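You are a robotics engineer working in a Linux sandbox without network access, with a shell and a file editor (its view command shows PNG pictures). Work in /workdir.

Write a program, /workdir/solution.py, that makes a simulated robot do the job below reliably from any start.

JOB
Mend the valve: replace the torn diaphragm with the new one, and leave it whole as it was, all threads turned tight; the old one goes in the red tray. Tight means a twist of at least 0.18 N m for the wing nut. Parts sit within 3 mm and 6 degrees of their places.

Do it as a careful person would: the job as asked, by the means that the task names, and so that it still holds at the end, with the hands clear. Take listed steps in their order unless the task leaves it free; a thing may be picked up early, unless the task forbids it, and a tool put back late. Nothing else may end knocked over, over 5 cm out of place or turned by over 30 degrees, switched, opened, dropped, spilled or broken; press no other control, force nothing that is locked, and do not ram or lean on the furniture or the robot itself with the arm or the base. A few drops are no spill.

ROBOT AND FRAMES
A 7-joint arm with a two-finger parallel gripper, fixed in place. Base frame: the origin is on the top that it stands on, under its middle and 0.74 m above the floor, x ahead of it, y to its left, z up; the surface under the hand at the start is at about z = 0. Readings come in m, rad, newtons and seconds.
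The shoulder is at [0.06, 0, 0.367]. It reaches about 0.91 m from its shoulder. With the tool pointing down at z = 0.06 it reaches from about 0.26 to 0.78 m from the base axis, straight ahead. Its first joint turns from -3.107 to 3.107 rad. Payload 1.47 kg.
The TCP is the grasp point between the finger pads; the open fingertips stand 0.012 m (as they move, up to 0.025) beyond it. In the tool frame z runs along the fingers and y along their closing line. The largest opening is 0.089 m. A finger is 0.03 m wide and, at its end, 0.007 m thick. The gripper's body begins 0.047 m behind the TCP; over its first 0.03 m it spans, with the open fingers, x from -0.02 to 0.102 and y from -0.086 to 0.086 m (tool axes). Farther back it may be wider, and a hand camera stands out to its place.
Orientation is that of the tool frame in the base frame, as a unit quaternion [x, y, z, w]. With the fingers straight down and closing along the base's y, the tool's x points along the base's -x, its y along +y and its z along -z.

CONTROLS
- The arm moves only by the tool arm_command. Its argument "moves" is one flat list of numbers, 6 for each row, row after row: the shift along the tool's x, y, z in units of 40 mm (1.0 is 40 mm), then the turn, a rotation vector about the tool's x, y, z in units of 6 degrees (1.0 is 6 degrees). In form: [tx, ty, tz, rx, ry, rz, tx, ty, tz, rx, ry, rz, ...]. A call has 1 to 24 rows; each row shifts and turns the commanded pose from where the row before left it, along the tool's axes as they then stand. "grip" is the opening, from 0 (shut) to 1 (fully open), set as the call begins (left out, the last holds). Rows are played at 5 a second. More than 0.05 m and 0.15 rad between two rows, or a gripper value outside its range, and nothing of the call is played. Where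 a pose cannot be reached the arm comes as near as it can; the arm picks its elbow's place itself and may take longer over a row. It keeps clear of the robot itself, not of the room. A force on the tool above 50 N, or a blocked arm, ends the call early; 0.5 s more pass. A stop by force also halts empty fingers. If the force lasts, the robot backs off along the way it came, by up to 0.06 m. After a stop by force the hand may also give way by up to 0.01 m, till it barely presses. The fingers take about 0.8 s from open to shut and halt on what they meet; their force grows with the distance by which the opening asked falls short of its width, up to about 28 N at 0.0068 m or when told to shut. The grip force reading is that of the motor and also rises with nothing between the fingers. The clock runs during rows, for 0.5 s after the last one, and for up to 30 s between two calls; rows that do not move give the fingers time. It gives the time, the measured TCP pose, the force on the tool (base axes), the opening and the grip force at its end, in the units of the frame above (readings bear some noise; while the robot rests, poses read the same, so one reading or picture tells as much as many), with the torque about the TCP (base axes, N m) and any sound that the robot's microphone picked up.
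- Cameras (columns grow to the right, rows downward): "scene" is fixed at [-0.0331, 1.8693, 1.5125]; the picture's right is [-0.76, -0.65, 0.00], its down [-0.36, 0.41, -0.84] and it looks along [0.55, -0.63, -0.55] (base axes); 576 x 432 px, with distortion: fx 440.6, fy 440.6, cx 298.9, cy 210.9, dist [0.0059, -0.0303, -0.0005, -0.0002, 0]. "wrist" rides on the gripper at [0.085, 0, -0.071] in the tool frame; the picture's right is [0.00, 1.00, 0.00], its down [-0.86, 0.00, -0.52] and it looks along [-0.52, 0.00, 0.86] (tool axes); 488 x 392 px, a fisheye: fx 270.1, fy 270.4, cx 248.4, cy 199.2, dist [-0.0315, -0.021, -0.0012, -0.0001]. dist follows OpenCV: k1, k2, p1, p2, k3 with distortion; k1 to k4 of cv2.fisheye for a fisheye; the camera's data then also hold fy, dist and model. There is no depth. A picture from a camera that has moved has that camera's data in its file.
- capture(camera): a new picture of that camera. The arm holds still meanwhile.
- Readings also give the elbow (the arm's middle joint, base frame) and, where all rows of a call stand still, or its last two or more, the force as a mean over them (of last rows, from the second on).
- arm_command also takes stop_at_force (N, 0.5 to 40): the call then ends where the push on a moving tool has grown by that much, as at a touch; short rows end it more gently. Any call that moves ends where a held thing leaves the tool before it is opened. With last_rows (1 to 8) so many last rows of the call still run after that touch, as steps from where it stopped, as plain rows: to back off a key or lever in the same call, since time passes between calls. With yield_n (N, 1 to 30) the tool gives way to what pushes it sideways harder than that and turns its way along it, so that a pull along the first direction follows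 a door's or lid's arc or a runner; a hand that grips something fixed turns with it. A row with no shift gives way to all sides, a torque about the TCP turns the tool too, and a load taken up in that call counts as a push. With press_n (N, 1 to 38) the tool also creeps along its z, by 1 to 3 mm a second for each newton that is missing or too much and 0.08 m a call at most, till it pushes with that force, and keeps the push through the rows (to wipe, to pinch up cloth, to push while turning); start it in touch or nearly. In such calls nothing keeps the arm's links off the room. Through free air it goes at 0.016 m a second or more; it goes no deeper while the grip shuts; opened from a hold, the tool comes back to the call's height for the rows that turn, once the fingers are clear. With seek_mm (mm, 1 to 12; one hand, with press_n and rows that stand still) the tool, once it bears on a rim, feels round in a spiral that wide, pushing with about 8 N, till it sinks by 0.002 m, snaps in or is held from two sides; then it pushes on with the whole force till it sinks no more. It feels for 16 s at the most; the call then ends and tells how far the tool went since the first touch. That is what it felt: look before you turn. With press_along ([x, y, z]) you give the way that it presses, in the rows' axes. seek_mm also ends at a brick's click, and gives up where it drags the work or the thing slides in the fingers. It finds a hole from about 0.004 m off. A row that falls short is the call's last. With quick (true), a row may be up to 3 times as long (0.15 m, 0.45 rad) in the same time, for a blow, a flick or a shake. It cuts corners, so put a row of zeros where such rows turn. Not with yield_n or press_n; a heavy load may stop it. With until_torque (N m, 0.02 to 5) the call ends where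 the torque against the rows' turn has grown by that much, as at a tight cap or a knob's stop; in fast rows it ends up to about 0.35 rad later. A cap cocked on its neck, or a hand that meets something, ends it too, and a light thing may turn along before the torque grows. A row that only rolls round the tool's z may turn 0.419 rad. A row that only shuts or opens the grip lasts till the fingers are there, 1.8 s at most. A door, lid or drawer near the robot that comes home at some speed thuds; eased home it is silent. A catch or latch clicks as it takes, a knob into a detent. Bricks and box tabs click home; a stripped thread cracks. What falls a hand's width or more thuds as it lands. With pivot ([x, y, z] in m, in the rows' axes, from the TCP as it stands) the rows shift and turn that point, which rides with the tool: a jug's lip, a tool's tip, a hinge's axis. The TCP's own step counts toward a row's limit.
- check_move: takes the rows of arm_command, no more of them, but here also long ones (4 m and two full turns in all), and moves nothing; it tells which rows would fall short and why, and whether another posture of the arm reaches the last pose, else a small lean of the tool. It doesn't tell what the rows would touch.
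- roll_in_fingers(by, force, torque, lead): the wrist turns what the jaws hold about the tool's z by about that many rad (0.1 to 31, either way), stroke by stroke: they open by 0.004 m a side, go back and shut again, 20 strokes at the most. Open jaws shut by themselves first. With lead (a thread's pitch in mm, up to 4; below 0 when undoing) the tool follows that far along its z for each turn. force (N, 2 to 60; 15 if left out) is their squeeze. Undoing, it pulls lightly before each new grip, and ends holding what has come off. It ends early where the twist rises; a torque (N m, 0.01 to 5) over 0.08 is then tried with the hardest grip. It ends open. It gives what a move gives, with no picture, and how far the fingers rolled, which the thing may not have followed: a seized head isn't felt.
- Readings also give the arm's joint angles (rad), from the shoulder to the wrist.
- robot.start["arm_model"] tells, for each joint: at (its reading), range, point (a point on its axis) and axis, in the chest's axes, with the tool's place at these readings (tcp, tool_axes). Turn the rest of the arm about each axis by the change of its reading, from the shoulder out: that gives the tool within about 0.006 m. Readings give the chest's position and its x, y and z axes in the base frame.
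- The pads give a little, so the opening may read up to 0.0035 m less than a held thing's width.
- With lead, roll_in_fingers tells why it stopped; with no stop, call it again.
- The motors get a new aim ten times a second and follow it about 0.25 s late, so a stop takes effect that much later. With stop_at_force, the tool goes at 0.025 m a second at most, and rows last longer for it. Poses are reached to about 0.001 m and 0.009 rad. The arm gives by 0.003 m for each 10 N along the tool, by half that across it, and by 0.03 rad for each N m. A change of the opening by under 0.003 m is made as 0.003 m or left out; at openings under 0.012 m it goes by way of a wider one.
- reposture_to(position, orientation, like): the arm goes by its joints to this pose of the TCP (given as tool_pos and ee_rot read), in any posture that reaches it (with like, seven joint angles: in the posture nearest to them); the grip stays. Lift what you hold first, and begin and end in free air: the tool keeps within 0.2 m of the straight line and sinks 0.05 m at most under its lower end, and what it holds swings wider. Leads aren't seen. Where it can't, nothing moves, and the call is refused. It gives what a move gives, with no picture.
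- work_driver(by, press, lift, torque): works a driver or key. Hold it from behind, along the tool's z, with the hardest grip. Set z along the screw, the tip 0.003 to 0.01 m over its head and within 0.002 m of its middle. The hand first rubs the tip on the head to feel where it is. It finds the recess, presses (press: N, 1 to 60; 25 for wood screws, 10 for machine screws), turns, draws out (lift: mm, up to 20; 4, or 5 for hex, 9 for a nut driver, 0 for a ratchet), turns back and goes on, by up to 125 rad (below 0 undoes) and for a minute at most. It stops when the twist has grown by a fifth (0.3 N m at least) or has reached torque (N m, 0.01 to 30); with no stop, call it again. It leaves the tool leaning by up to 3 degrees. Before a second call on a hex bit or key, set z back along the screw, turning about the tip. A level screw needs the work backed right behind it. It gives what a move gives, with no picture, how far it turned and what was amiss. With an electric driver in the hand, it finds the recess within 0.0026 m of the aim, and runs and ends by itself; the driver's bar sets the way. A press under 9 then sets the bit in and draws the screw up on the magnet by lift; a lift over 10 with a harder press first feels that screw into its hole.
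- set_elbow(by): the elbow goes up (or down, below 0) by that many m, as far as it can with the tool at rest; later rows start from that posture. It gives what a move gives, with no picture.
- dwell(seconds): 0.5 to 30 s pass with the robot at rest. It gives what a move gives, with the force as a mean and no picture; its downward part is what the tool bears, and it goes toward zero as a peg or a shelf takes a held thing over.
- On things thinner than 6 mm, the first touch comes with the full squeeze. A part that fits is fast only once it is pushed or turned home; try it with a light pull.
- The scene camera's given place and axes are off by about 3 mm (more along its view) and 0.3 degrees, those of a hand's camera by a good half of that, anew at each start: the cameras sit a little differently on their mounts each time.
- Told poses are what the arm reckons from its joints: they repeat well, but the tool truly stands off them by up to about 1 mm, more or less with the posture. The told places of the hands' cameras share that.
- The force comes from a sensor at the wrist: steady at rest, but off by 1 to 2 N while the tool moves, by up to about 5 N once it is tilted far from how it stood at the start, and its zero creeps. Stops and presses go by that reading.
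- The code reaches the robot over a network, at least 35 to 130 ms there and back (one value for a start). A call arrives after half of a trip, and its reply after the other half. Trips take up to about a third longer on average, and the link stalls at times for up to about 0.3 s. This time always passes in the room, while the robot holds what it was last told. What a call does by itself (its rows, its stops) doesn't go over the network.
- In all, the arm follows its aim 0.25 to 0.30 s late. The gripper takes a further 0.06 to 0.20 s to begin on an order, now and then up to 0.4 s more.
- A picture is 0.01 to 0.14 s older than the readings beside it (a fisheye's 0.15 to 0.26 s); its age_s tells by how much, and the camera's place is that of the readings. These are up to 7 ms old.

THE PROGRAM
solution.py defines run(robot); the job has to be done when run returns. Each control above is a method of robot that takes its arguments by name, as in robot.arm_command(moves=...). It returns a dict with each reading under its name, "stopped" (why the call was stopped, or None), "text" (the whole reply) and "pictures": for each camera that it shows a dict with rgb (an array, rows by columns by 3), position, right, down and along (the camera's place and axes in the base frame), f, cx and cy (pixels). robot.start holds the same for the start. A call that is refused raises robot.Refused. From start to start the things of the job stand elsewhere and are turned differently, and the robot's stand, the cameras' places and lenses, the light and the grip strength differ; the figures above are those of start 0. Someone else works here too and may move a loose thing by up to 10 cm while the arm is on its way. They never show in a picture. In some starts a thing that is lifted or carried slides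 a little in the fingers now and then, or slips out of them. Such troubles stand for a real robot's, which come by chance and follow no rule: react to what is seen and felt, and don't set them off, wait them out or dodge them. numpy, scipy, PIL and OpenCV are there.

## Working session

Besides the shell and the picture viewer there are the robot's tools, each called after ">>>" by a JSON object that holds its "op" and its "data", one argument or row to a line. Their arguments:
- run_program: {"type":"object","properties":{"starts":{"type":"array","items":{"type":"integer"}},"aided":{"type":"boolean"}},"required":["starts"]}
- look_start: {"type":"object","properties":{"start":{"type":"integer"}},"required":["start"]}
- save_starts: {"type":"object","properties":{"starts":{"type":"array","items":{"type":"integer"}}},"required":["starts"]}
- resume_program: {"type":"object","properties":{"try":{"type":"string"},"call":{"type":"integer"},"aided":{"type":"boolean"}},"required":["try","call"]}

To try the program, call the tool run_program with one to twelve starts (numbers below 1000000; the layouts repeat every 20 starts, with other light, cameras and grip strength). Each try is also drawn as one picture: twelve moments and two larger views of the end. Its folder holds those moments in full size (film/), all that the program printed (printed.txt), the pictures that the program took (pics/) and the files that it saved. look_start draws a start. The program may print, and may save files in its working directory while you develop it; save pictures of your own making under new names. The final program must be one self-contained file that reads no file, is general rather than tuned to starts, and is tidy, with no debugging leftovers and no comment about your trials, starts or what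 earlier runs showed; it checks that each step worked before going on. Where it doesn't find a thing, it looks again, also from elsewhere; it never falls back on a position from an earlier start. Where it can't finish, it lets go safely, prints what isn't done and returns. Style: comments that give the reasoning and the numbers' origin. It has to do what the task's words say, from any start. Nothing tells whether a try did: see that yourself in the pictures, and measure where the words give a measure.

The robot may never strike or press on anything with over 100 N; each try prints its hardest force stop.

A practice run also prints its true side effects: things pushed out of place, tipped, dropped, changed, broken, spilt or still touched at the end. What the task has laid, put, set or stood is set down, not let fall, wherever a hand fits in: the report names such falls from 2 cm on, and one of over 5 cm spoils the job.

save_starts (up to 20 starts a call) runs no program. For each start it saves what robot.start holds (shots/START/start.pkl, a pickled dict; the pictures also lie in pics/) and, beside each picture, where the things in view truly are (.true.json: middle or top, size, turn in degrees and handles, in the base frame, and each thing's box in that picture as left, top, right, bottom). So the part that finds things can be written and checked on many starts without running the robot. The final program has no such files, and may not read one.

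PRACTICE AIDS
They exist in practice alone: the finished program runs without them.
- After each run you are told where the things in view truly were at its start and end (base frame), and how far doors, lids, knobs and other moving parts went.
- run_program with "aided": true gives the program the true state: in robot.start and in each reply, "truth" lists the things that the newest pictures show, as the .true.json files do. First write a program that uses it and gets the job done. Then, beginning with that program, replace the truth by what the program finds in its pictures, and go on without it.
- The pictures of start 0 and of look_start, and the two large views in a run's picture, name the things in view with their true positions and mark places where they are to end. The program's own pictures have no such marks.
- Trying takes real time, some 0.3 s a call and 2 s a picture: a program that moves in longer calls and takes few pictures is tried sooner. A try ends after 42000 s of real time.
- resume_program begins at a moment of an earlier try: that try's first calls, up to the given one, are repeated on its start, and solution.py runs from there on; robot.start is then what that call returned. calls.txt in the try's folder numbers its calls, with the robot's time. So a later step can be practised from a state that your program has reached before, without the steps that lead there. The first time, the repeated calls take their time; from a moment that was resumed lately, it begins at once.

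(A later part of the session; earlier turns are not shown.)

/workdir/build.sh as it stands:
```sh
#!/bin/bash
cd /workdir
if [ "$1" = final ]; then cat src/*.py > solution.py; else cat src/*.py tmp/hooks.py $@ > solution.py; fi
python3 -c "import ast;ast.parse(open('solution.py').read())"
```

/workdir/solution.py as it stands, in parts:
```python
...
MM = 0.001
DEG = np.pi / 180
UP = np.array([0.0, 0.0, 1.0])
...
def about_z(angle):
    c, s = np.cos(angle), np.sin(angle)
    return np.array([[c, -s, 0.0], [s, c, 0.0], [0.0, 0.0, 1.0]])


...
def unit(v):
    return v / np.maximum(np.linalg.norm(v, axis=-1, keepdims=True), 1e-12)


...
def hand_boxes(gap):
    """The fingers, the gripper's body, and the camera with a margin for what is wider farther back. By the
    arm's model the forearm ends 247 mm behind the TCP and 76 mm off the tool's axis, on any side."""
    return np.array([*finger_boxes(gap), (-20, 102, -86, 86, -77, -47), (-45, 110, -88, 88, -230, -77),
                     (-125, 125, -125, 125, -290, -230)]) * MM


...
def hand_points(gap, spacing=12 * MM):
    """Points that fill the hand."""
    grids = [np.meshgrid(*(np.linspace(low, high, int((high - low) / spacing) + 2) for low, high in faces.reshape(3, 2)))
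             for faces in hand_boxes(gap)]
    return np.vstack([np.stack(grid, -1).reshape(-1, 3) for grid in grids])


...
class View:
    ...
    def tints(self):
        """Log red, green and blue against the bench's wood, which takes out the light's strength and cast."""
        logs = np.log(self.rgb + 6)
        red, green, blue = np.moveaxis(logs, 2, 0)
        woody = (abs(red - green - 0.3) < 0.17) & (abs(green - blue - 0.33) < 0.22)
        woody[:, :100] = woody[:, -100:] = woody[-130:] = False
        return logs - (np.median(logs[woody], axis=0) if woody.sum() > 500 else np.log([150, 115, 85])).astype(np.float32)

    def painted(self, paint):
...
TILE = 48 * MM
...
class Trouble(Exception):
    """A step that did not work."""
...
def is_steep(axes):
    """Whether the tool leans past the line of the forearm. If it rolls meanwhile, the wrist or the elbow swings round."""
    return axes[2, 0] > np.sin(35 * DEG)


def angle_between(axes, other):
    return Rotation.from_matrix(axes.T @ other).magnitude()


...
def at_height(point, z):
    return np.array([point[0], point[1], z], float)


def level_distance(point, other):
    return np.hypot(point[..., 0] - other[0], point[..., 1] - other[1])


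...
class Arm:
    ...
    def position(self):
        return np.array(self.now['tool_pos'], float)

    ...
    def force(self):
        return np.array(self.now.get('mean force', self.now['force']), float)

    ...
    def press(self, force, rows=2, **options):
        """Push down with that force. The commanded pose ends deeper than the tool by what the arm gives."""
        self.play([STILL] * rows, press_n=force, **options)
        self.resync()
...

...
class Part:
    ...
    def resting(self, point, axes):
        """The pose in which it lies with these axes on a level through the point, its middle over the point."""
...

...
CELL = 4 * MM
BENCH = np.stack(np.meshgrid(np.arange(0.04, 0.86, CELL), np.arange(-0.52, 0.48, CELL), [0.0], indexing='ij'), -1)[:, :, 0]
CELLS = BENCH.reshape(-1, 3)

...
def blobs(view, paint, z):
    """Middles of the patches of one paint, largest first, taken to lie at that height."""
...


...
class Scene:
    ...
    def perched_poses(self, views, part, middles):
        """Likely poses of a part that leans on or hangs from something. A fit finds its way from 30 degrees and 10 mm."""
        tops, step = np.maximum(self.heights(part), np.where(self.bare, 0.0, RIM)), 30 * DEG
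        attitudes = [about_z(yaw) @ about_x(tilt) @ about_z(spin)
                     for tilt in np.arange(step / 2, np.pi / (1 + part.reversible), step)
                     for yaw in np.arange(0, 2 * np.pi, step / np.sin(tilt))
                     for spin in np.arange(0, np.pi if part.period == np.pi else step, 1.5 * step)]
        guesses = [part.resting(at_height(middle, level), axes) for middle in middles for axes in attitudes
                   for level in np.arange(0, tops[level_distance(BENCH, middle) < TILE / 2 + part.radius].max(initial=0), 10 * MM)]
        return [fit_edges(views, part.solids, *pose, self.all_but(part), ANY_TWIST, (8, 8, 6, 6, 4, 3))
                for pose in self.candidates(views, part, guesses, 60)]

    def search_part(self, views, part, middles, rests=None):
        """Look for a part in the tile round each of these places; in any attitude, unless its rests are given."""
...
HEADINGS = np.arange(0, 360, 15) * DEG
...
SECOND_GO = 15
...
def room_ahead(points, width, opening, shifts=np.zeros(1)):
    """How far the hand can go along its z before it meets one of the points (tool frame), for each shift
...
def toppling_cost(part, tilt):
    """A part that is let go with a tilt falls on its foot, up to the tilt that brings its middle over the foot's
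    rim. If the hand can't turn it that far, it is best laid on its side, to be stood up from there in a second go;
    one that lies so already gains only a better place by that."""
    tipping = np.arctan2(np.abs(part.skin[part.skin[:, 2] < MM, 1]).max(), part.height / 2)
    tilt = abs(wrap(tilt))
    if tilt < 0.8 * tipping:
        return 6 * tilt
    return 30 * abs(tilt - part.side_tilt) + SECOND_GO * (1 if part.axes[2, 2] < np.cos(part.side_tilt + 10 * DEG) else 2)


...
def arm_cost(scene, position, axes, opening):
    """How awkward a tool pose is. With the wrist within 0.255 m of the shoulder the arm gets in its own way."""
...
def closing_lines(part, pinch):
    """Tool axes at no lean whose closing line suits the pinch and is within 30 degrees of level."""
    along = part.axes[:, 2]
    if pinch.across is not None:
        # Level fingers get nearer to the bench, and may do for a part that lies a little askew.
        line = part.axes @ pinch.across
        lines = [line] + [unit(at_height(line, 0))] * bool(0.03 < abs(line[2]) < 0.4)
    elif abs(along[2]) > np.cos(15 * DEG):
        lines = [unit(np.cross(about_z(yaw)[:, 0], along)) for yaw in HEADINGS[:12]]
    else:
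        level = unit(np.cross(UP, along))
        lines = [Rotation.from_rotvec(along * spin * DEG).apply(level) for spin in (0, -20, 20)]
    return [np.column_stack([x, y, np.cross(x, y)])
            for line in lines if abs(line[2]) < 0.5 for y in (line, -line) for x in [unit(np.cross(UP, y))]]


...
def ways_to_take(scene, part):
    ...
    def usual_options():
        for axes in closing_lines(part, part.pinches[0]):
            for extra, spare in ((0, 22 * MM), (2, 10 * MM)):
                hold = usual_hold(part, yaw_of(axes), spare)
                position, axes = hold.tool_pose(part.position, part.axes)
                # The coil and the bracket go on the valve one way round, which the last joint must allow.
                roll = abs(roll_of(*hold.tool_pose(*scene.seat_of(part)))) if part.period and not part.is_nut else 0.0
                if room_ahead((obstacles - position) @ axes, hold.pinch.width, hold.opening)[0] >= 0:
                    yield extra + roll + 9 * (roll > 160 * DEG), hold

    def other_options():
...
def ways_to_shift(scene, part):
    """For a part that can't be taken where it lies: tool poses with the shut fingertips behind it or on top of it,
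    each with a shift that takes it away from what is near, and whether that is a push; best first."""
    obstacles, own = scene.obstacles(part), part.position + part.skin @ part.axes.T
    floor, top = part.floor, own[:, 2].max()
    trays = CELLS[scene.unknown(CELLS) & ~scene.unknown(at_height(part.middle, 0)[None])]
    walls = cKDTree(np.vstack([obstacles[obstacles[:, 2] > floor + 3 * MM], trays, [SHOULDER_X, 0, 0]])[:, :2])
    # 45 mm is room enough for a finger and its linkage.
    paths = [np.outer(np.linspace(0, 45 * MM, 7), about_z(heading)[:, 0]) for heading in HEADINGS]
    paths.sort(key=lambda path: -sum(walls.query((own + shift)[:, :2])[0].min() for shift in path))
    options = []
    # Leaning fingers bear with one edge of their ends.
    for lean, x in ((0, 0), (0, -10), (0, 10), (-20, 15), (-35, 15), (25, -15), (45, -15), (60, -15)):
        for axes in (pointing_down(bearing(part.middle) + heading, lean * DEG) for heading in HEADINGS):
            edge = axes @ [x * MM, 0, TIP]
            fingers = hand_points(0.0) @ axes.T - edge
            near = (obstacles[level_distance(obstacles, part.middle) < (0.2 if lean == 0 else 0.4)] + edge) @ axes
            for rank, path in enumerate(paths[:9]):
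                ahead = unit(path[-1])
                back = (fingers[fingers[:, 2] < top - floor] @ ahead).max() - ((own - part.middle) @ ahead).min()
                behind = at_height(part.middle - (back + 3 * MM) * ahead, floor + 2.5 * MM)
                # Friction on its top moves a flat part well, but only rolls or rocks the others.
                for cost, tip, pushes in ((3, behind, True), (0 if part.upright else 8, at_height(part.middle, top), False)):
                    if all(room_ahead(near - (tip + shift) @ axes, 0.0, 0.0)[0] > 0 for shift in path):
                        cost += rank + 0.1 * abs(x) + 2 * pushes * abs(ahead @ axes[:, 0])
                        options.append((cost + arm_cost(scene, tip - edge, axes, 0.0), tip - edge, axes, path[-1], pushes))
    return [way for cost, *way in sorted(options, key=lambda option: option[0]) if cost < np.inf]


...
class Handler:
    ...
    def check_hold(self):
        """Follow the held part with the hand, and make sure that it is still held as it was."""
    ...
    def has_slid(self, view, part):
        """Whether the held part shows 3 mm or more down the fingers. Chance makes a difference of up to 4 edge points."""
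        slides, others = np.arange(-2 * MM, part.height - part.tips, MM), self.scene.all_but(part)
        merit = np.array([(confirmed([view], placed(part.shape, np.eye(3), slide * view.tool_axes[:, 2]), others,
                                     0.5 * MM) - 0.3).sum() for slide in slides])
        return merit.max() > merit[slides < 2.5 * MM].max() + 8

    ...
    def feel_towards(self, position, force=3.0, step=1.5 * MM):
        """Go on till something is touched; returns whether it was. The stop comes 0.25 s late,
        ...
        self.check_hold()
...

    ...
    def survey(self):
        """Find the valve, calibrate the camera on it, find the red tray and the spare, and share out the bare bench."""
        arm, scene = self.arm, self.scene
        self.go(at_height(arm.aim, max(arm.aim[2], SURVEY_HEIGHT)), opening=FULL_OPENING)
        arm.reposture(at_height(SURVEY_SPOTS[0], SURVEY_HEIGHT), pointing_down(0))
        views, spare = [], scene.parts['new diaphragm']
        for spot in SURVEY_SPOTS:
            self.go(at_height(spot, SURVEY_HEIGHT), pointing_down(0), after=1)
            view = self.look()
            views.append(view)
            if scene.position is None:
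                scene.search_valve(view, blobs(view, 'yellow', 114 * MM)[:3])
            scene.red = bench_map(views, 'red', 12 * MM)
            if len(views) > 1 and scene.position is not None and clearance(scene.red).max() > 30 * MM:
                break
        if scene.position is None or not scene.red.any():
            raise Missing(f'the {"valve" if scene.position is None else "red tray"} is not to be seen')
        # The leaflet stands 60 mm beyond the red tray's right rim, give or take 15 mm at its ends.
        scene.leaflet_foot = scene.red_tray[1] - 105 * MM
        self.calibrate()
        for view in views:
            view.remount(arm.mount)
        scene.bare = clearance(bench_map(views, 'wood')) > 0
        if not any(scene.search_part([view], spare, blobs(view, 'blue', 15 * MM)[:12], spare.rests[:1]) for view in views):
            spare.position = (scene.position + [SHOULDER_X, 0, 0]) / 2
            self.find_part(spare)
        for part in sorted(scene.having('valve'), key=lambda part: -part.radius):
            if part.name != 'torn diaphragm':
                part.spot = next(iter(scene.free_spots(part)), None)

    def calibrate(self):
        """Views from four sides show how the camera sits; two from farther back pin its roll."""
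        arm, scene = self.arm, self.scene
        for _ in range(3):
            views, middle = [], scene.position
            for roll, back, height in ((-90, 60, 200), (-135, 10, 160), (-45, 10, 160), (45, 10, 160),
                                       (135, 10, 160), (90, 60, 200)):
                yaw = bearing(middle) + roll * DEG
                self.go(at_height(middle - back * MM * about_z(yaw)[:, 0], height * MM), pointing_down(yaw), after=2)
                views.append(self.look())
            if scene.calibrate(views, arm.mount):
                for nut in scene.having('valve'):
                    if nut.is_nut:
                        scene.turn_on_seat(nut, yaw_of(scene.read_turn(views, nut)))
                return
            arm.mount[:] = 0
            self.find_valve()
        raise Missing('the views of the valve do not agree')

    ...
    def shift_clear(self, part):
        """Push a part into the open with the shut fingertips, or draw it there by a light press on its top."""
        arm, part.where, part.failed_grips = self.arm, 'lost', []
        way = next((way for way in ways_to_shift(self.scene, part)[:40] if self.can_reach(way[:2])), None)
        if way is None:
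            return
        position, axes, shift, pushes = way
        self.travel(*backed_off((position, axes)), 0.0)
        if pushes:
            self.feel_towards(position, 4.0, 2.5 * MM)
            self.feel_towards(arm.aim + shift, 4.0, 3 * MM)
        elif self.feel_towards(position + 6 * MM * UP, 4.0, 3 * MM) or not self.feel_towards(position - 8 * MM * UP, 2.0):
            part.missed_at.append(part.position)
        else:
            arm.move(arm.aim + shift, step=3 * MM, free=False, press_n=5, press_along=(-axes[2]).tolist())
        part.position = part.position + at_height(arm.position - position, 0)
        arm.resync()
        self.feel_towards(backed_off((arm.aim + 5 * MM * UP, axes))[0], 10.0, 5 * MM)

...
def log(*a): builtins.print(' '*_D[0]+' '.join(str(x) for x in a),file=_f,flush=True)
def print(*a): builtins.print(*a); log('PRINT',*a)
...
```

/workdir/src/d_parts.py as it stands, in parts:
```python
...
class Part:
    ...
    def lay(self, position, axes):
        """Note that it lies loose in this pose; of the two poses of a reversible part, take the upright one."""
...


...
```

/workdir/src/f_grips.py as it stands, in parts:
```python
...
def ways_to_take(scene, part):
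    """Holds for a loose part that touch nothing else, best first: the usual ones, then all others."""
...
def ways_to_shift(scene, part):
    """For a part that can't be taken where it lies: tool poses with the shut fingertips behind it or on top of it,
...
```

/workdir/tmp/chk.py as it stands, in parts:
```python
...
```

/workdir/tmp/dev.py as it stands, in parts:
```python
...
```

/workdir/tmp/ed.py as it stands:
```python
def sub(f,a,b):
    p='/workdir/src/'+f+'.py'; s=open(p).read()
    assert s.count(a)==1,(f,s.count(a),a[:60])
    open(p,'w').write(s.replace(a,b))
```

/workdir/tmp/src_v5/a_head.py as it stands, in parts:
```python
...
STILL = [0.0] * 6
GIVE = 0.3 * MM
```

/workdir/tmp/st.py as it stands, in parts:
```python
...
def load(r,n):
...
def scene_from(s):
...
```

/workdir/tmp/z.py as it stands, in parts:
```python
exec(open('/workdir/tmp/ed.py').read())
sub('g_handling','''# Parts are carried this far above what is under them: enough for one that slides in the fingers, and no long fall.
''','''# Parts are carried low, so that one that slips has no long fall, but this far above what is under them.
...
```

```bash
cd /workdir && python3 - <<'EOF'
exec(open('/workdir/tmp/ed.py').read())
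sub('h_job', '''        for _ in range(3):
            if not self.feel_towards(position - 4 * MM * UP):
                raise Trouble(f'the {part.name} meets no seat')
            for options in ({}, {'seek_mm': 3}):
                if arm.position[2] - position[2] > (1.8 if options else 0.8) * MM:
                    arm.press(6, **options)
                    self.check_hold()
            if arm.position[2] - position[2] <= 1.8 * MM:
                return
''', '''        for options in ({}, {'seek_mm': 3}) * 3:
            bears = arm.force[2] - self.idle_force[2] > 2
            if not bears and not self.feel_towards(position - 4 * MM * UP):
                raise Trouble(f'the {part.name} meets no seat')
            if arm.position[2] - position[2] > (1.8 if options else 0.8) * MM:
                arm.press(6, **options)
                self.check_hold()
            if arm.position[2] - position[2] <= 1.8 * MM:
                return
''')
sub('f_grips', '''        lines = [unit(np.cross(about_z(yaw)[:, 0], along)) for yaw in HEADINGS[:12]]
''', '''        lines = [part.axes @ about_z(yaw)[:, 1] for yaw in HEADINGS[:12]]
''')
sub('f_grips', '''                if room_ahead((obstacles - position) @ axes, hold.pinch.width, hold.opening)[0] >= 0:
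                    yield extra + roll + 9 * (roll > 160 * DEG), hold
''', '''                # Taken as it was left, even a round part goes back turned as it was.
                change = angle_between(hold.turn, part.hold.turn) if part.hold and part.hold.usual else 0.0
                if room_ahead((obstacles - position) @ axes, hold.pinch.width, hold.opening)[0] >= 0:
                    yield extra + change + roll + 9 * (roll > 160 * DEG), hold
''')
# line lengths
sub('b_vision', '''    grids = [np.meshgrid(*(np.linspace(low, high, int((high - low) / spacing) + 2) for low, high in faces.reshape(3, 2)))
             for faces in hand_boxes(gap)]
''', '''    grids = [np.meshgrid(*(np.linspace(low, high, int((high - low) / spacing) + 2) for low, high in faces))
             for faces in hand_boxes(gap).reshape(-1, 3, 2)]
''')
sub('b_vision', '''        return logs - (np.median(logs[woody], axis=0) if woody.sum() > 500 else np.log([150, 115, 85])).astype(np.float32)
''', '''        wood = np.median(logs[woody], axis=0) if woody.sum() > 500 else np.log([150, 115, 85])
        return logs - wood.astype(np.float32)
''')
sub('c_arm', '''    """Whether the tool leans past the line of the forearm. If it rolls meanwhile, the wrist or the elbow swings round."""
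''', '''    """Whether the tool leans past the line of the forearm. If it then rolls, the wrist or the elbow swings round."""
''')
sub('e_scene', '''BENCH = np.stack(np.meshgrid(np.arange(0.04, 0.86, CELL), np.arange(-0.52, 0.48, CELL), [0.0], indexing='ij'), -1)[:, :, 0]
''', '''BENCH = np.array([[(x, y, 0.0) for y in np.arange(-0.52, 0.48, CELL)] for x in np.arange(0.04, 0.86, CELL)])
''')
sub('e_scene', '''        """Likely poses of a part that leans on or hangs from something. A fit finds its way from 30 degrees and 10 mm."""
''', '''        """Likely poses of a part that leans on or hangs from something; a fit makes up for 30 degrees and 10 mm."""
''')
sub('e_scene', '''        guesses = [part.resting(at_height(middle, level), axes) for middle in middles for axes in attitudes
                   for level in np.arange(0, tops[level_distance(BENCH, middle) < TILE / 2 + part.radius].max(initial=0), 10 * MM)]
''', '''        peaks = [tops[level_distance(BENCH, middle) < TILE / 2 + part.radius].max(initial=0) for middle in middles]
        guesses = [part.resting(at_height(middle, level), axes) for middle, peak in zip(middles, peaks)
                   for axes in attitudes for level in np.arange(0, peak, 10 * MM)]
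''')
sub('f_grips', '''    return 30 * abs(tilt - part.side_tilt) + SECOND_GO * (1 if part.axes[2, 2] < np.cos(part.side_tilt + 10 * DEG) else 2)
''', '''    on_its_head = part.axes[2, 2] < np.cos(part.side_tilt + 10 * DEG)
    return 30 * abs(tilt - part.side_tilt) + SECOND_GO * (1 if on_its_head else 2)
''')
sub('f_grips', '''                for cost, tip, pushes in ((3, behind, True), (0 if part.upright else 8, at_height(part.middle, top), False)):
                    if all(room_ahead(near - (tip + shift) @ axes, 0.0, 0.0)[0] > 0 for shift in path):
                        cost += rank + 0.1 * abs(x) + 2 * pushes * abs(ahead @ axes[:, 0])
                        options.append((cost + arm_cost(scene, tip - edge, axes, 0.0), tip - edge, axes, path[-1], pushes))
''', '''                for cost, tip, pushes in ((3, behind, True), (0 if part.upright else 8, on_top, False)):
                    if all(room_ahead(near - (tip + shift) @ axes, 0.0, 0.0)[0] > 0 for shift in path):
                        cost += rank + 0.1 * abs(x) + 2 * pushes * abs(ahead @ axes[:, 0])
                        cost += arm_cost(scene, tip - edge, axes, 0.0)
                        options.append((cost, tip - edge, axes, path[-1], pushes))
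''')
sub('f_grips', '''    floor, top = part.floor, own[:, 2].max()
''', '''    floor, on_top = part.floor, at_height(part.middle, own[:, 2].max())
''')
sub('f_grips', '''(fingers[fingers[:, 2] < top - floor] @ ahead)''', '''(fingers[fingers[:, 2] < on_top[2] - floor] @ ahead)''')
sub('g_handling', '''        """Whether the held part shows 3 mm or more down the fingers. Chance makes a difference of up to 4 edge points."""
''', '''        """Whether the held part shows 3 mm or more down the fingers. Chance alone accounts for 4 edge points."""
''')
sub('g_handling', '''        if not any(scene.search_part([view], spare, blobs(view, 'blue', 15 * MM)[:12], spare.rests[:1]) for view in views):
''', '''        if not any(scene.search_part([view], spare, blobs(view, 'blue', 15 * MM)[:12], spare.rests[:1])
                   for view in views):
''')
sub('g_handling', '''        elif self.feel_towards(position + 6 * MM * UP, 4.0, 3 * MM) or not self.feel_towards(position - 8 * MM * UP, 2.0):
''', '''        elif (self.feel_towards(position + 6 * MM * UP, 4.0, 3 * MM)
              or not self.feel_towards(position - 8 * MM * UP, 2.0)):
''')
EOF
awk 'length>120{print FILENAME": "FNR": "length}' src/*.py
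./build.sh final && python3 - <<'EOF'
import numpy as np, glob
new={}; exec(open('/workdir/solution.py').read(),new)
old={}; exec(''.join(open(f).read() for f in sorted(glob.glob('/workdir/tmp/src_v5/*.py'))),old)
print(np.array_equal(new['BENCH'],old['BENCH']), np.array_equal(new['hand_points'](0.03),old['hand_points'](0.03)))
EOF
python3 -m pyflakes solution.py 2>&1 | head; head -c 300 solution.py; cat tmp/t17.py
```

```text
True True
python3.13: No module named pyflakes
from collections import Counter
from functools import cached_property, lru_cache
from itertools import islice

import cv2
import numpy as np
from scipy.spatial import cKDTree
from scipy.spatial.transform import Rotation

MM = 0.001
DEG = np.pi / 180
UP = np.array([0.0, 0.0, 1.0])

# The wrist cameraexec(open('/workdir/tmp/st.py').read())
import time
d=load('027_start23',30); 
for name in sys.argv[1:] or ['cap','coil','first wing nut','bonnet','plunger','new diaphragm','torn diaphragm']:
  sc=scene_from(d); part=sc.parts[name]
  for rest in part.rests[1:4]:
    out=[]
    for yaw in (0,90,180,270):
        sc=scene_from(d); part=sc.parts[name]; part.where='lost'; spot=sc.free_spots(part)[0]
        part.lay(*part.resting(spot,about_z(bearing(spot)+yaw*DEG)@rest))
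        hs=list(islice(ways_to_take(sc,part),60))
        if not hs: out.append('none'); continue
        h=hs[0]; pos,ax=h.tool_pose(part.position,part.axes); part.hold=h; part.where='hand'
        w=next(ways_to_put(sc,part,sc.free_spots(part)),None)
        rl=np.degrees(righting_lean(part,h.turn)); pl=np.degrees(np.arcsin(w[2][2,0])) if w else np.nan
        out.append('p%d pick%.0f r%.0f put%.0f>%.0f n%d'%(part.pinches.index(h.pinch),np.degrees(np.arcsin(ax[2,0])),np.degrees(roll_of(pos,ax)),pl,rl-pl,len(hs)))
    print('%-8s %3.0f'%(name[:8],np.degrees(np.arccos(rest[2,2]))),' | '.join(out),flush=True)
```

```bash
cd /workdir && python3 - <<'EOF'
p='/workdir/src/a_head.py'; s=open(p).read()
s='''"""Mends the solenoid valve: takes it apart, swaps the torn diaphragm for the new one, and puts it together again.

The parts come off in the order that the leaflet shows (cap, coil, wing nuts, bracket, bonnet, plunger, diaphragm),
wait on free spots of the bench, and go back in reverse. Things are found by fitting models of their edges to
pictures from the wrist camera. Every step is checked by the fingers' gap, the force or a picture, and a part
that has slipped or been moved is searched for, stood up if need be, and taken again.
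"""

'''+s
s=s.replace('''GIVE = 0.3 * MM
''','''# The arm gives this far along the tool for each newton.
GIVE = 0.3 * MM
''')
open(p,'w').write(s)
EOF
./build.sh && time python3 tmp/t17.py cap bonnet "new diaphragm" && python3 - <<'EOF'
import sys
exec(open('/workdir/tmp/st.py').read())
d=load('027_start23',30); sc=scene_from(d)
for name in ('cap','plunger'):
    part=sc.parts[name]; part.lay(*part.resting(sc.position+sc.axes@[0.085,0,0],part.rests[1]))
    w=ways_to_shift(sc,part); print(name,len(w),w[0][0],w[0][2:])
EOF
```

```text
cap       90 p0 pick-20 r-87 put65>5 n60 | p0 pick-20 r0 put65>5 n44 | p0 pick-20 r87 put65>5 n60 | p0 pick9 r-2 put-35>-45 n42
cap      180 p0 pick-28 r-14 put62>90 n60 | p0 pick-28 r-44 put62>90 n60 | p0 pick-28 r0 put62>90 n60 | p0 pick-28 r-44 put62>90 n60
bonnet   107 p0 pick-28 r-88 put65>14 n60 | p0 pick-28 r0 put65>14 n60 | p0 pick-35 r87 put65>7 n60 | p0 pick50 r-0 put-35>-22 n60
bonnet    90 p0 pick-28 r-87 put62>-0 n60 | p0 pick-28 r0 put62>-0 n60 | p0 pick-28 r87 put62>-0 n60 | p0 pick50 r-0 put-35>-5 n60
new diap 110 p0 pick10 r92 put10>-110 n24 | p0 pick-10 r0 put65>35 n12 | p0 pick-10 r88 put65>35 n25 | p0 pick0 r0 put0>-110 n7
new diap 180 none | none | none | none
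cap 553 [ 0.38  -0.058  0.049] [array([-0.032,  0.032,  0.   ]), False]
real	0m31.482s
user	0m28.901s
sys	0m2.174s
Traceback (most recent call last):
  File "<stdin>", line 6, in <module>
IndexError: list index out of range
```

```bash
cd /workdir && cat tmp/st.py | head -40 && python3 - <<'EOF'
import sys,glob
exec(open('/workdir/tmp/st.py').read())
old={}; exec(''.join(open(f).read() for f in sorted(glob.glob('/workdir/tmp/src_v5/*.py'))),old)
d=load('027_start23',30)
for name in ('cap','plunger'):
  for x in (0.085,0.095,0.11):
    sc=scene_from(d)
    part=sc.parts[name]; part.lay(*part.resting(sc.position+sc.axes@[x,0,0],part.rests[1]))
    a,b=ways_to_shift(sc,part),old['ways_to_shift'](sc,part)
    print(name,x,'shift new/old',len(a),len(b),'take',len(list(islice(ways_to_take(sc,part),60))),flush=True)
EOF
```

```text
exec(open('/workdir/tmp/dev.py').read())
import re
def load(r,n):
    d=pickle.load(open(f'/workdir/runs/{r}/p{n:03d}.pkl','rb')); d['view']=View(d['pic'],d['gap'],d['mount']); return d
def scene_from(s):
    sc=Scene(); sc.position,sc.axes=s['valve']
    sc.bare,sc.red=(np.unpackbits(s[k])[:len(CELLS)].reshape(BENCH.shape[:2]).astype(bool) for k in('bare','red'))
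    sc.leaflet_foot=sc.red_tray[1]-0.105
    for n,d in s['parts'].items():
        p=sc.parts[n]
        for k in 'where position axes seat_yaw spot rise put fastened'.split(): setattr(p,k,d[k])
        h=d['hold']; p.hold=h and Hold(p.pinches[h['pinch']],h['offset'],h['turn'],h['opening'],h['usual'])
    return sc
def crop(v,m,half,S=250,shape=None,txt='',others=()):
    dist=np.linalg.norm(m-v.eye); u=v.project(m); r=half*MM/dist*270
    M=np.array([[S/2/r,0,S/2-u[0]*S/2/r],[0,S/2/r,S/2-u[1]*S/2/r]])
    im=cv2.warpAffine((255*(v.picture['rgb'][:,:,::-1]/255.)**0.75).astype(np.uint8),M,(S,S),flags=cv2.INTER_CUBIC)
    if shape is not None:
        for q in v.project(v.edges(shape,others,spacing=1.5*MM)[0]): cv2.circle(im,tuple(np.round(M@[*q,1]).astype(int)),1,(0,255,0),-1)
    cv2.putText(im,txt,(2,12),0,.4,(255,255,255)); return im
cap 0.085 shift new/old 553 553 take 0
cap 0.095 shift new/old 647 647 take 11
cap 0.11 shift new/old 1063 1063 take 47
plunger 0.085 shift new/old 90 90 take 2
plunger 0.095 shift new/old 272 272 take 14
plunger 0.11 shift new/old 515 515 take 22
```

```bash
cd /workdir && ./build.sh && rm -rf tmp/src_v6 && cp -r src tmp/src_v6 && wc -l solution.py
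```

```text
2173 solution.py
```

>>> {"op": "run_program", "data": {
  "starts": [112,113,114,115,116,117,118,119]
}}

```text
start 112: the program ran to its end; ended at 1311 s after 632 calls; force stops 0; side effects: none; picture: runs/035_start112/film.png
truly, at the start (base frame, m): fill valve body middle [0.464, -0.141, 0.043], turned 151.0 degrees; new diaphragm middle [0.287, -0.138, 0.013], turned -175.0 degrees; valve bonnet middle [0.464, -0.141, 0.079], turned 151.0 degrees; clamp bracket middle [0.464, -0.141, 0.072], turned 151.0 degrees; solenoid coil middle [0.467, -0.137, 0.09], turned 151.0 degrees; wing nut middle [0.502, -0.162, 0.083], turned 151.0 degrees; wing nut middle [0.426, -0.121, 0.083], turned 151.0 degrees; coil cap middle [0.464, -0.141, 0.112], turned 151.0 degrees; scrap top [0.24, -0.315, 0.004], turned 180.0 degrees
truly, at the end (base frame, m): fill valve body middle [0.463, -0.142, 0.043], turned 151.0 degrees; valve bonnet middle [0.464, -0.142, 0.079], turned 152.0 degrees; clamp bracket middle [0.463, -0.141, 0.072], turned 151.0 degrees; solenoid coil middle [0.466, -0.138, 0.09], turned 151.0 degrees; wing nut middle [0.501, -0.162, 0.083], turned -140.0 degrees; wing nut middle [0.426, -0.121, 0.083], turned -128.0 degrees; coil cap middle [0.464, -0.142, 0.112], turned 151.0 degrees; torn diaphragm middle [0.276, -0.296, 0.013], turned 37.0 degrees; scrap top [0.24, -0.315, 0.004], turned 180.0 degrees; red tray middle [0.24, -0.315, 0.013], turned 180.0 degrees; white spares tray middle [0.287, -0.138, 0.006], turned -175.0 degrees; valve leaflet middle [0.496, -0.536, 0.133], turned 180.0 degrees
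The valve is mended.

start 113: the program ran to its end; ended at 1245 s after 595 calls; force stops 0; side effects: none; picture: runs/035_start113/film.png
truly, at the start (base frame, m): fill valve body middle [0.532, -0.25, 0.043], turned -155.0 degrees; new diaphragm middle [0.323, -0.145, 0.013], turned -148.0 degrees; valve bonnet middle [0.532, -0.25, 0.079], turned -155.0 degrees; clamp bracket middle [0.532, -0.25, 0.072], turned -155.0 degrees; solenoid coil middle [0.53, -0.245, 0.09], turned -155.0 degrees; wing nut middle [0.571, -0.231, 0.083], turned -155.0 degrees; wing nut middle [0.493, -0.268, 0.083], turned -155.0 degrees; coil cap middle [0.532, -0.25, 0.112], turned -155.0 degrees; scrap top [0.29, -0.315, 0.004], turned 180.0 degrees; white spares tray middle [0.323, -0.145, 0.006], turned -148.0 degrees
truly, at the end (base frame, m): fill valve body middle [0.531, -0.248, 0.043], turned -155.0 degrees; valve bonnet middle [0.531, -0.248, 0.079], turned -156.0 degrees; clamp bracket middle [0.531, -0.247, 0.072], turned -155.0 degrees; solenoid coil middle [0.529, -0.242, 0.09], turned -154.0 degrees; wing nut middle [0.57, -0.23, 0.083], turned -133.0 degrees; wing nut middle [0.492, -0.266, 0.083], turned -149.0 degrees; coil cap middle [0.531, -0.248, 0.112], turned -157.0 degrees; torn diaphragm middle [0.331, -0.295, 0.013], turned -137.0 degrees; scrap top [0.29, -0.315, 0.004], turned 180.0 degrees; red tray middle [0.29, -0.315, 0.013], turned 180.0 degrees; valve leaflet middle [0.526, -0.529, 0.133], turned 179.0 degrees; white spares tray middle [0.323, -0.145, 0.006], turned -148.0 degrees
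The valve is mended.

start 114: the program ran to its end; ended at 1303 s after 635 calls; force stops 1, the hardest at 50 N; side effects: none; picture: runs/035_start114/film.png
truly, at the start (base frame, m): fill valve body middle [0.357, -0.155, 0.043], turned 130.0 degrees; new diaphragm middle [0.177, -0.127, 0.013], turned 165.0 degrees; valve bonnet middle [0.357, -0.155, 0.079], turned 130.0 degrees; clamp bracket middle [0.357, -0.155, 0.072], turned 130.0 degrees; solenoid coil middle [0.361, -0.152, 0.09], turned 130.0 degrees; wing nut middle [0.384, -0.188, 0.083], turned 130.0 degrees; wing nut middle [0.329, -0.122, 0.083], turned 130.0 degrees; coil cap middle [0.357, -0.155, 0.112], turned 130.0 degrees; grey work tray middle [0.649, -0.21, 0.008], turned -180.0 degrees; white spares tray middle [0.177, -0.127, 0.006], turned 165.0 degrees
truly, at the end (base frame, m): fill valve body middle [0.355, -0.155, 0.043], turned 130.0 degrees; valve bonnet middle [0.355, -0.154, 0.079], turned 130.0 degrees; clamp bracket middle [0.355, -0.154, 0.072], turned 130.0 degrees; solenoid coil middle [0.358, -0.15, 0.09], turned 130.0 degrees; wing nut middle [0.382, -0.188, 0.083], turned -141.0 degrees; wing nut middle [0.327, -0.121, 0.083], turned -142.0 degrees; coil cap middle [0.355, -0.154, 0.112], turned 129.0 degrees; torn diaphragm middle [0.173, -0.264, 0.013], turned 23.0 degrees; scrap top [0.14, -0.265, 0.004], turned 180.0 degrees; red tray middle [0.14, -0.265, 0.013], turned 180.0 degrees; white spares tray middle [0.177, -0.127, 0.006], turned 165.0 degrees; valve leaflet middle [0.385, -0.485, 0.133], turned -179.0 degrees
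The valve is mended.

start 115: the program ran to its end; ended at 1180 s after 594 calls; force stops 0; side effects: none; picture: runs/035_start115/film.png
truly, at the start (base frame, m): fill valve body middle [0.493, -0.002, 0.043], turned -136.0 degrees; new diaphragm middle [0.317, -0.039, 0.013], turned -179.0 degrees; valve bonnet middle [0.493, -0.002, 0.079], turned -136.0 degrees; clamp bracket middle [0.493, -0.002, 0.072], turned -136.0 degrees; solenoid coil middle [0.489, 0.002, 0.09], turned -136.0 degrees; wing nut middle [0.524, 0.028, 0.083], turned -136.0 degrees; wing nut middle [0.462, -0.031, 0.083], turned -136.0 degrees; coil cap middle [0.493, -0.002, 0.112], turned -136.0 degrees; scrap top [0.29, -0.215, 0.004], turned 180.0 degrees; white spares tray middle [0.317, -0.039, 0.006], turned -179.0 degrees; red tray middle [0.29, -0.215, 0.013], turned 180.0 degrees; valve leaflet middle [0.565, -0.432, 0.133], turned 180.0 degrees
truly, at the end (base frame, m): fill valve body middle [0.492, -0.002, 0.043], turned -136.0 degrees; valve bonnet middle [0.492, -0.002, 0.079], turned -137.0 degrees; clamp bracket middle [0.492, -0.003, 0.072], turned -137.0 degrees; solenoid coil middle [0.489, 0.001, 0.09], turned -137.0 degrees; wing nut middle [0.523, 0.028, 0.083], turned -106.0 degrees; wing nut middle [0.46, -0.031, 0.083], turned -114.0 degrees; coil cap middle [0.492, -0.002, 0.112], turned -136.0 degrees; torn diaphragm middle [0.323, -0.191, 0.013], turned -126.0 degrees; scrap top [0.29, -0.215, 0.004], turned 180.0 degrees; red tray middle [0.29, -0.215, 0.013], turned 180.0 degrees; white spares tray middle [0.317, -0.039, 0.006], turned -179.0 degrees; valve leaflet middle [0.565, -0.432, 0.133], turned 180.0 degrees
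The valve is mended.

start 116: the program ran to its end; ended at 1416 s after 661 calls; force stops 0; side effects: none; picture: runs/035_start116/film.png
truly, at the start (base frame, m): fill valve body middle [0.394, -0.246, 0.043], turned 145.0 degrees; new diaphragm middle [0.219, -0.127, 0.013], turned 178.0 degrees; valve bonnet middle [0.394, -0.246, 0.079], turned 145.0 degrees; clamp bracket middle [0.394, -0.246, 0.072], turned 145.0 degrees; solenoid coil middle [0.397, -0.242, 0.09], turned 145.0 degrees; wing nut middle [0.429, -0.271, 0.083], turned 145.0 degrees; wing nut middle [0.359, -0.221, 0.083], turned 145.0 degrees; coil cap middle [0.394, -0.246, 0.112], turned 145.0 degrees; scrap top [0.19, -0.315, 0.004], turned -180.0 degrees; white spares tray middle [0.219, -0.127, 0.006], turned 178.0 degrees
truly, at the end (base frame, m): fill valve body middle [0.393, -0.245, 0.043], turned 144.0 degrees; valve bonnet middle [0.394, -0.246, 0.079], turned 145.0 degrees; clamp bracket middle [0.394, -0.246, 0.072], turned 144.0 degrees; solenoid coil middle [0.396, -0.241, 0.09], turned 144.0 degrees; wing nut middle [0.428, -0.27, 0.083], turned -149.0 degrees; wing nut middle [0.358, -0.22, 0.083], turned -154.0 degrees; coil cap middle [0.394, -0.246, 0.112], turned 145.0 degrees; torn diaphragm middle [0.224, -0.309, 0.013], turned -152.0 degrees; scrap top [0.19, -0.315, 0.004], turned 180.0 degrees; red tray middle [0.19, -0.315, 0.013], turned 180.0 degrees; valve leaflet middle [0.41, -0.533, 0.133], turned -179.0 degrees; white spares tray middle [0.219, -0.127, 0.006], turned 178.0 degrees
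Setback: the coil is not where it was.
The valve is mended.

start 117: the program ran to its end; ended at 1295 s after 690 calls; force stops 0; side effects: none; picture: runs/035_start117/film.png
truly, at the start (base frame, m): fill valve body middle [0.501, -0.045, 0.043], turned -168.0 degrees; new diaphragm middle [0.312, -0.067, 0.013], turned -171.0 degrees; valve bonnet middle [0.501, -0.045, 0.079], turned -168.0 degrees; clamp bracket middle [0.501, -0.045, 0.072], turned -168.0 degrees; solenoid coil middle [0.5, -0.04, 0.09], turned -168.0 degrees; wing nut middle [0.543, -0.035, 0.083], turned -168.0 degrees; wing nut middle [0.459, -0.054, 0.083], turned -168.0 degrees; coil cap middle [0.501, -0.045, 0.112], turned -168.0 degrees; scrap top [0.29, -0.215, 0.004], turned 180.0 degrees; white spares tray middle [0.312, -0.067, 0.006], turned -171.0 degrees; red tray middle [0.29, -0.215, 0.013], turned 180.0 degrees
truly, at the end (base frame, m): fill valve body middle [0.5, -0.045, 0.043], turned -168.0 degrees; valve bonnet middle [0.499, -0.044, 0.079], turned -168.0 degrees; clamp bracket middle [0.499, -0.044, 0.072], turned -168.0 degrees; solenoid coil middle [0.497, -0.039, 0.09], turned -167.0 degrees; wing nut middle [0.542, -0.035, 0.083], turned -115.0 degrees; wing nut middle [0.458, -0.054, 0.083], turned -120.0 degrees; coil cap middle [0.499, -0.044, 0.112], turned -167.0 degrees; torn diaphragm middle [0.321, -0.191, 0.013], turned -126.0 degrees; scrap top [0.29, -0.215, 0.004], turned 180.0 degrees; red tray middle [0.29, -0.215, 0.013], turned 180.0 degrees; white spares tray middle [0.312, -0.066, 0.006], turned -171.0 degrees; valve leaflet middle [0.53, -0.43, 0.133], turned 180.0 degrees
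The valve is mended.

start 118: the program ran to its end; ended at 1363 s after 659 calls; force stops 0; side effects: none; picture: runs/035_start118/film.png
truly, at the start (base frame, m): fill valve body middle [0.362, -0.141, 0.043], turned -166.0 degrees; new diaphragm middle [0.188, -0.149, 0.013], turned -162.0 degrees; valve bonnet middle [0.362, -0.141, 0.079], turned -166.0 degrees; clamp bracket middle [0.362, -0.141, 0.072], turned -166.0 degrees; solenoid coil middle [0.361, -0.136, 0.09], turned -166.0 degrees; wing nut middle [0.404, -0.13, 0.083], turned -166.0 degrees; wing nut middle [0.32, -0.151, 0.083], turned -166.0 degrees; coil cap middle [0.362, -0.141, 0.112], turned -166.0 degrees; scrap top [0.14, -0.315, 0.004], turned 180.0 degrees; red tray middle [0.14, -0.315, 0.013], turned 180.0 degrees; white spares tray middle [0.188, -0.149, 0.006], turned -162.0 degrees; valve leaflet middle [0.417, -0.537, 0.133], turned -180.0 degrees
truly, at the end (base frame, m): fill valve body middle [0.361, -0.14, 0.043], turned -166.0 degrees; valve bonnet middle [0.361, -0.139, 0.079], turned -166.0 degrees; clamp bracket middle [0.361, -0.14, 0.072], turned -166.0 degrees; solenoid coil middle [0.359, -0.135, 0.09], turned -166.0 degrees; wing nut middle [0.403, -0.129, 0.083], turned -127.0 degrees; wing nut middle [0.319, -0.15, 0.083], turned -142.0 degrees; coil cap middle [0.361, -0.139, 0.112], turned -166.0 degrees; torn diaphragm middle [0.178, -0.329, 0.013], turned -161.0 degrees; scrap top [0.142, -0.315, 0.004], turned -180.0 degrees; red tray middle [0.142, -0.315, 0.013], turned -180.0 degrees; valve leaflet middle [0.417, -0.537, 0.133], turned -180.0 degrees; white spares tray middle [0.188, -0.149, 0.006], turned -162.0 degrees
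The valve is mended.

start 119: the program ran to its end; ended at 1491 s after 673 calls; force stops 1, the hardest at 50 N; side effects: none; picture: runs/035_start119/film.png
truly, at the start (base frame, m): fill valve body middle [0.497, -0.223, 0.043], turned 178.0 degrees; new diaphragm middle [0.334, -0.11, 0.013], turned -172.0 degrees; valve bonnet middle [0.497, -0.223, 0.079], turned 178.0 degrees; clamp bracket middle [0.497, -0.223, 0.072], turned 178.0 degrees; solenoid coil middle [0.497, -0.218, 0.09], turned 178.0 degrees; wing nut middle [0.54, -0.224, 0.083], turned 178.0 degrees; wing nut middle [0.454, -0.222, 0.083], turned 178.0 degrees; coil cap middle [0.497, -0.223, 0.112], turned 178.0 degrees; scrap top [0.29, -0.265, 0.004], turned 180.0 degrees; white spares tray middle [0.334, -0.11, 0.006], turned -172.0 degrees
truly, at the end (base frame, m): fill valve body middle [0.496, -0.221, 0.043], turned 177.0 degrees; valve bonnet middle [0.496, -0.221, 0.079], turned 176.0 degrees; clamp bracket middle [0.496, -0.221, 0.072], turned 177.0 degrees; solenoid coil middle [0.496, -0.216, 0.09], turned 178.0 degrees; wing nut middle [0.539, -0.223, 0.083], turned -147.0 degrees; wing nut middle [0.453, -0.219, 0.083], turned 23.0 degrees; coil cap middle [0.496, -0.221, 0.112], turned 177.0 degrees; torn diaphragm middle [0.323, -0.244, 0.013], turned -149.0 degrees; scrap top [0.29, -0.265, 0.004], turned 180.0 degrees; red tray middle [0.29, -0.265, 0.013], turned 180.0 degrees; white spares tray middle [0.334, -0.11, 0.006], turned -172.0 degrees; valve leaflet middle [0.511, -0.491, 0.133], turned 179.0 degrees
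Setback: the coil has slipped out of the fingers.
Setback: the first wing nut has slipped out of the fingers.
The valve is mended.
```

```bash
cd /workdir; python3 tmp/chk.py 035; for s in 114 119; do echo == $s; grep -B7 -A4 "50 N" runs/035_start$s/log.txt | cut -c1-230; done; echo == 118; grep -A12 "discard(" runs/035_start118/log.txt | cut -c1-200
```

```text
start112 ['.25/.19/.37', '.22/.22/.31'] new  77.8 plun 93.9 bonn 111.7 brac 95.3 coil 117.4 cap 134.2 vvvvvv snap [] END cpu 48
start113 ['.21/.24/.33', '.30/.24/.35'] new  77.8 plun 93.3 bonn 111.3 brac 95.2 coil 117.6 cap 133.1 vvvvvv snap [] END cpu 41
start114 ['.21/.30/.31', '.22/.33/.35'] new  77.9 plun 93.7 bonn 112.2 brac 94.5 coil 117.8 cap 134. vvvvvv snap ['! c270 567.8 s'] END cpu 72
start115 ['.17/.18/.37', '.19/.24/.32'] new  78.7 plun 94.3 bonn 111.7 brac 94.6 coil 117.6 cap 133.3 vvvvvv snap [] END cpu 39
start116 ['.18/.30/.36', '.21/.29/.34'] new  78. plun 94. bonn 112.1 brac 94.6 coil 117.8 cap 133.5 vvvvvv snap [] END cpu 83
start117 ['.23/.22/.28', '.17/.24/.37'] new  78.1 plun 93.5 bonn 111.4 brac 96.6 coil 118.2 cap 135.6 vvvvvv snap [] END cpu 41
start118 ['.19/.26/.30', '.18/.28/.31'] new  78.9 plun 93.8 bonn 111.9 brac 94.2 coil 117.4 cap 133.8 vvvvvv snap [] END cpu 73
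start119 ['.20/.29/.41', '.25/.17/.30'] new  78.3 plun 94.9 bonn 112. brac 94.7 coil 117.7 cap 134.2 vvvvvv snap ['! c343 835.2 s'] END cpu 214
== 114
 c254 p21 lift(plunger:valve) ->  p [ 354.8 -154.3  108.1] yaw 39 lean -0 F [ 0.1 -0.1  0.1] Mz 0.01 gap 8.0 
541s c254 > set_down(plunger:hand, bench)
 c260 p21 let_go(plunger:hand) ->  p [ 491.2 -104.4   81.5] yaw -13 lean -0 F [0.3 0.  0.3] Mz -0.01 gap 29.6 
 part p22 plunger True [ 0.6 -0.1] 0.0 agree 0.88 
553s c261 > take_from_valve(torn diaphragm:valve)
 valve p23 True [-0.   0.1] -0.08 agree 0.64
 c269 p23 approach(torn diaphragm:valve) ->  p [ 355.4 -154.4   78. ] yaw 39 lean 0 F [0.3 0.  0.3] Mz 0.00 gap 36.9 
 ! c270 567.8 stopped in row 4: the force on the tool passed its limit at 50 N (the readings are from after the stop); the commanded pose is now the measured one 
 c271 p23 close_on(torn diaphragm:valve) ->  p [ 355.4 -154.4   78. ] yaw 39 lean 0 F [ 0.  -0.2  0.4] Mz 0.00 gap 8.0 
 c273 p23 lift(torn diaphragm:valve) ->  p [ 354.6 -154.1   90.2] yaw 39 lean 0 F [0.2 0.  0.1] Mz 0.01 gap 8.0 
573s c273 > discard(torn diaphragm:hand)
 578s c275 > set_down(torn diaphragm:hand, tray)
== 119
  part p35 torn diaphragm True [ 0.  -0.8] 0.0 agree 0.62 
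797s c329 > find_part(new diaphragm:lost)
 c335 p38 search_part(new diaphragm:lost) -> True at [ 334.1 -110.6    4. ] tilt 0  cpu 8.8
812s c335 > pick_up(new diaphragm:loose)
 part p39 new diaphragm True [ 0.1 -0. ] 0.0 agree 0.74 
 c341 p39 approach(new diaphragm:lost) ->  p [ 334.4 -110.7   36.9] yaw -15 lean -0 F [-0.4  0.   0.1] Mz -0.01 gap 36.7 
 part p40 new diaphragm True [-0.7  0.1] 0.0 agree 0.65 
 ! c343 835.2 stopped in row 4: the force on the tool passed its limit at 50 N (the readings are from after the stop); the commanded pose is now the measured one 
 c344 p40 close_on(new diaphragm:lost) ->  p [ 334.3 -110.8   37.3] yaw -15 lean -0 F [-0.4  0.  -0.1] Mz -0.01 gap 7.7 
 c346 p40 lift(new diaphragm:lost) ->  p [ 334.3 -110.7   49.6] yaw -15 lean -0 F [-0.4 -0.1 -0.1] Mz -0.02 gap 7.7 
840s c346 > fit(new diaphragm:hand)
 valve p41 True [-0.   0.1] -0.07 agree 0.61
== 118
574s c271 > discard(torn diaphragm:hand)
 580s c273 > set_down(torn diaphragm:hand, tray)
  c279 p24 let_go(torn diaphragm:hand) ->  p [ 175.3 -327.3   80.1] yaw -70 lean -0 F [-0.4  0.  -0.4] Mz -0.01 gap 37.2 
  part p25 torn diaphragm True [ 2.7 -0.8] 0.0 agree 0.68 
c283 p25 reposture() ->  p [ 176.6 -329.7  339.7] yaw -71 lean -0 F [-0.3  0.2 -0.1] Mz 0.00 gap 37.2 
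596s c283 > find_part(new diaphragm:lost)
 c289 p28 search_part(new diaphragm:lost) -> False at [ 183.5 -148.7   -3. ] tilt 0  
 c289 p28 search_part(new diaphragm:lost) -> True at [ 188.2 -148.8    4. ] tilt 0  cpu 40.8
610s c289 > pick_up(new diaphragm:loose)
 part p29 new diaphragm True [-0.9  0.8] 0.0 agree 0.79 
 hold pinch 0 offset [12.5 -0.  30.4] opening 35 righting -28
 c295 p29 approach(new diaphragm:lost) ->  p [ 188.8 -150.9   37.3] yaw -60 lean -28 F [-0.1 -0.2 -0.1] Mz -0.02 gap 35.2 
 c296 p29 close_on(new diaphragm:lost) ->  p [ 188.9 -151.1   37.6] yaw -60 lean -28 F [ 0.2 -0.4  1.2] Mz -0.01 gap 7.9 
```

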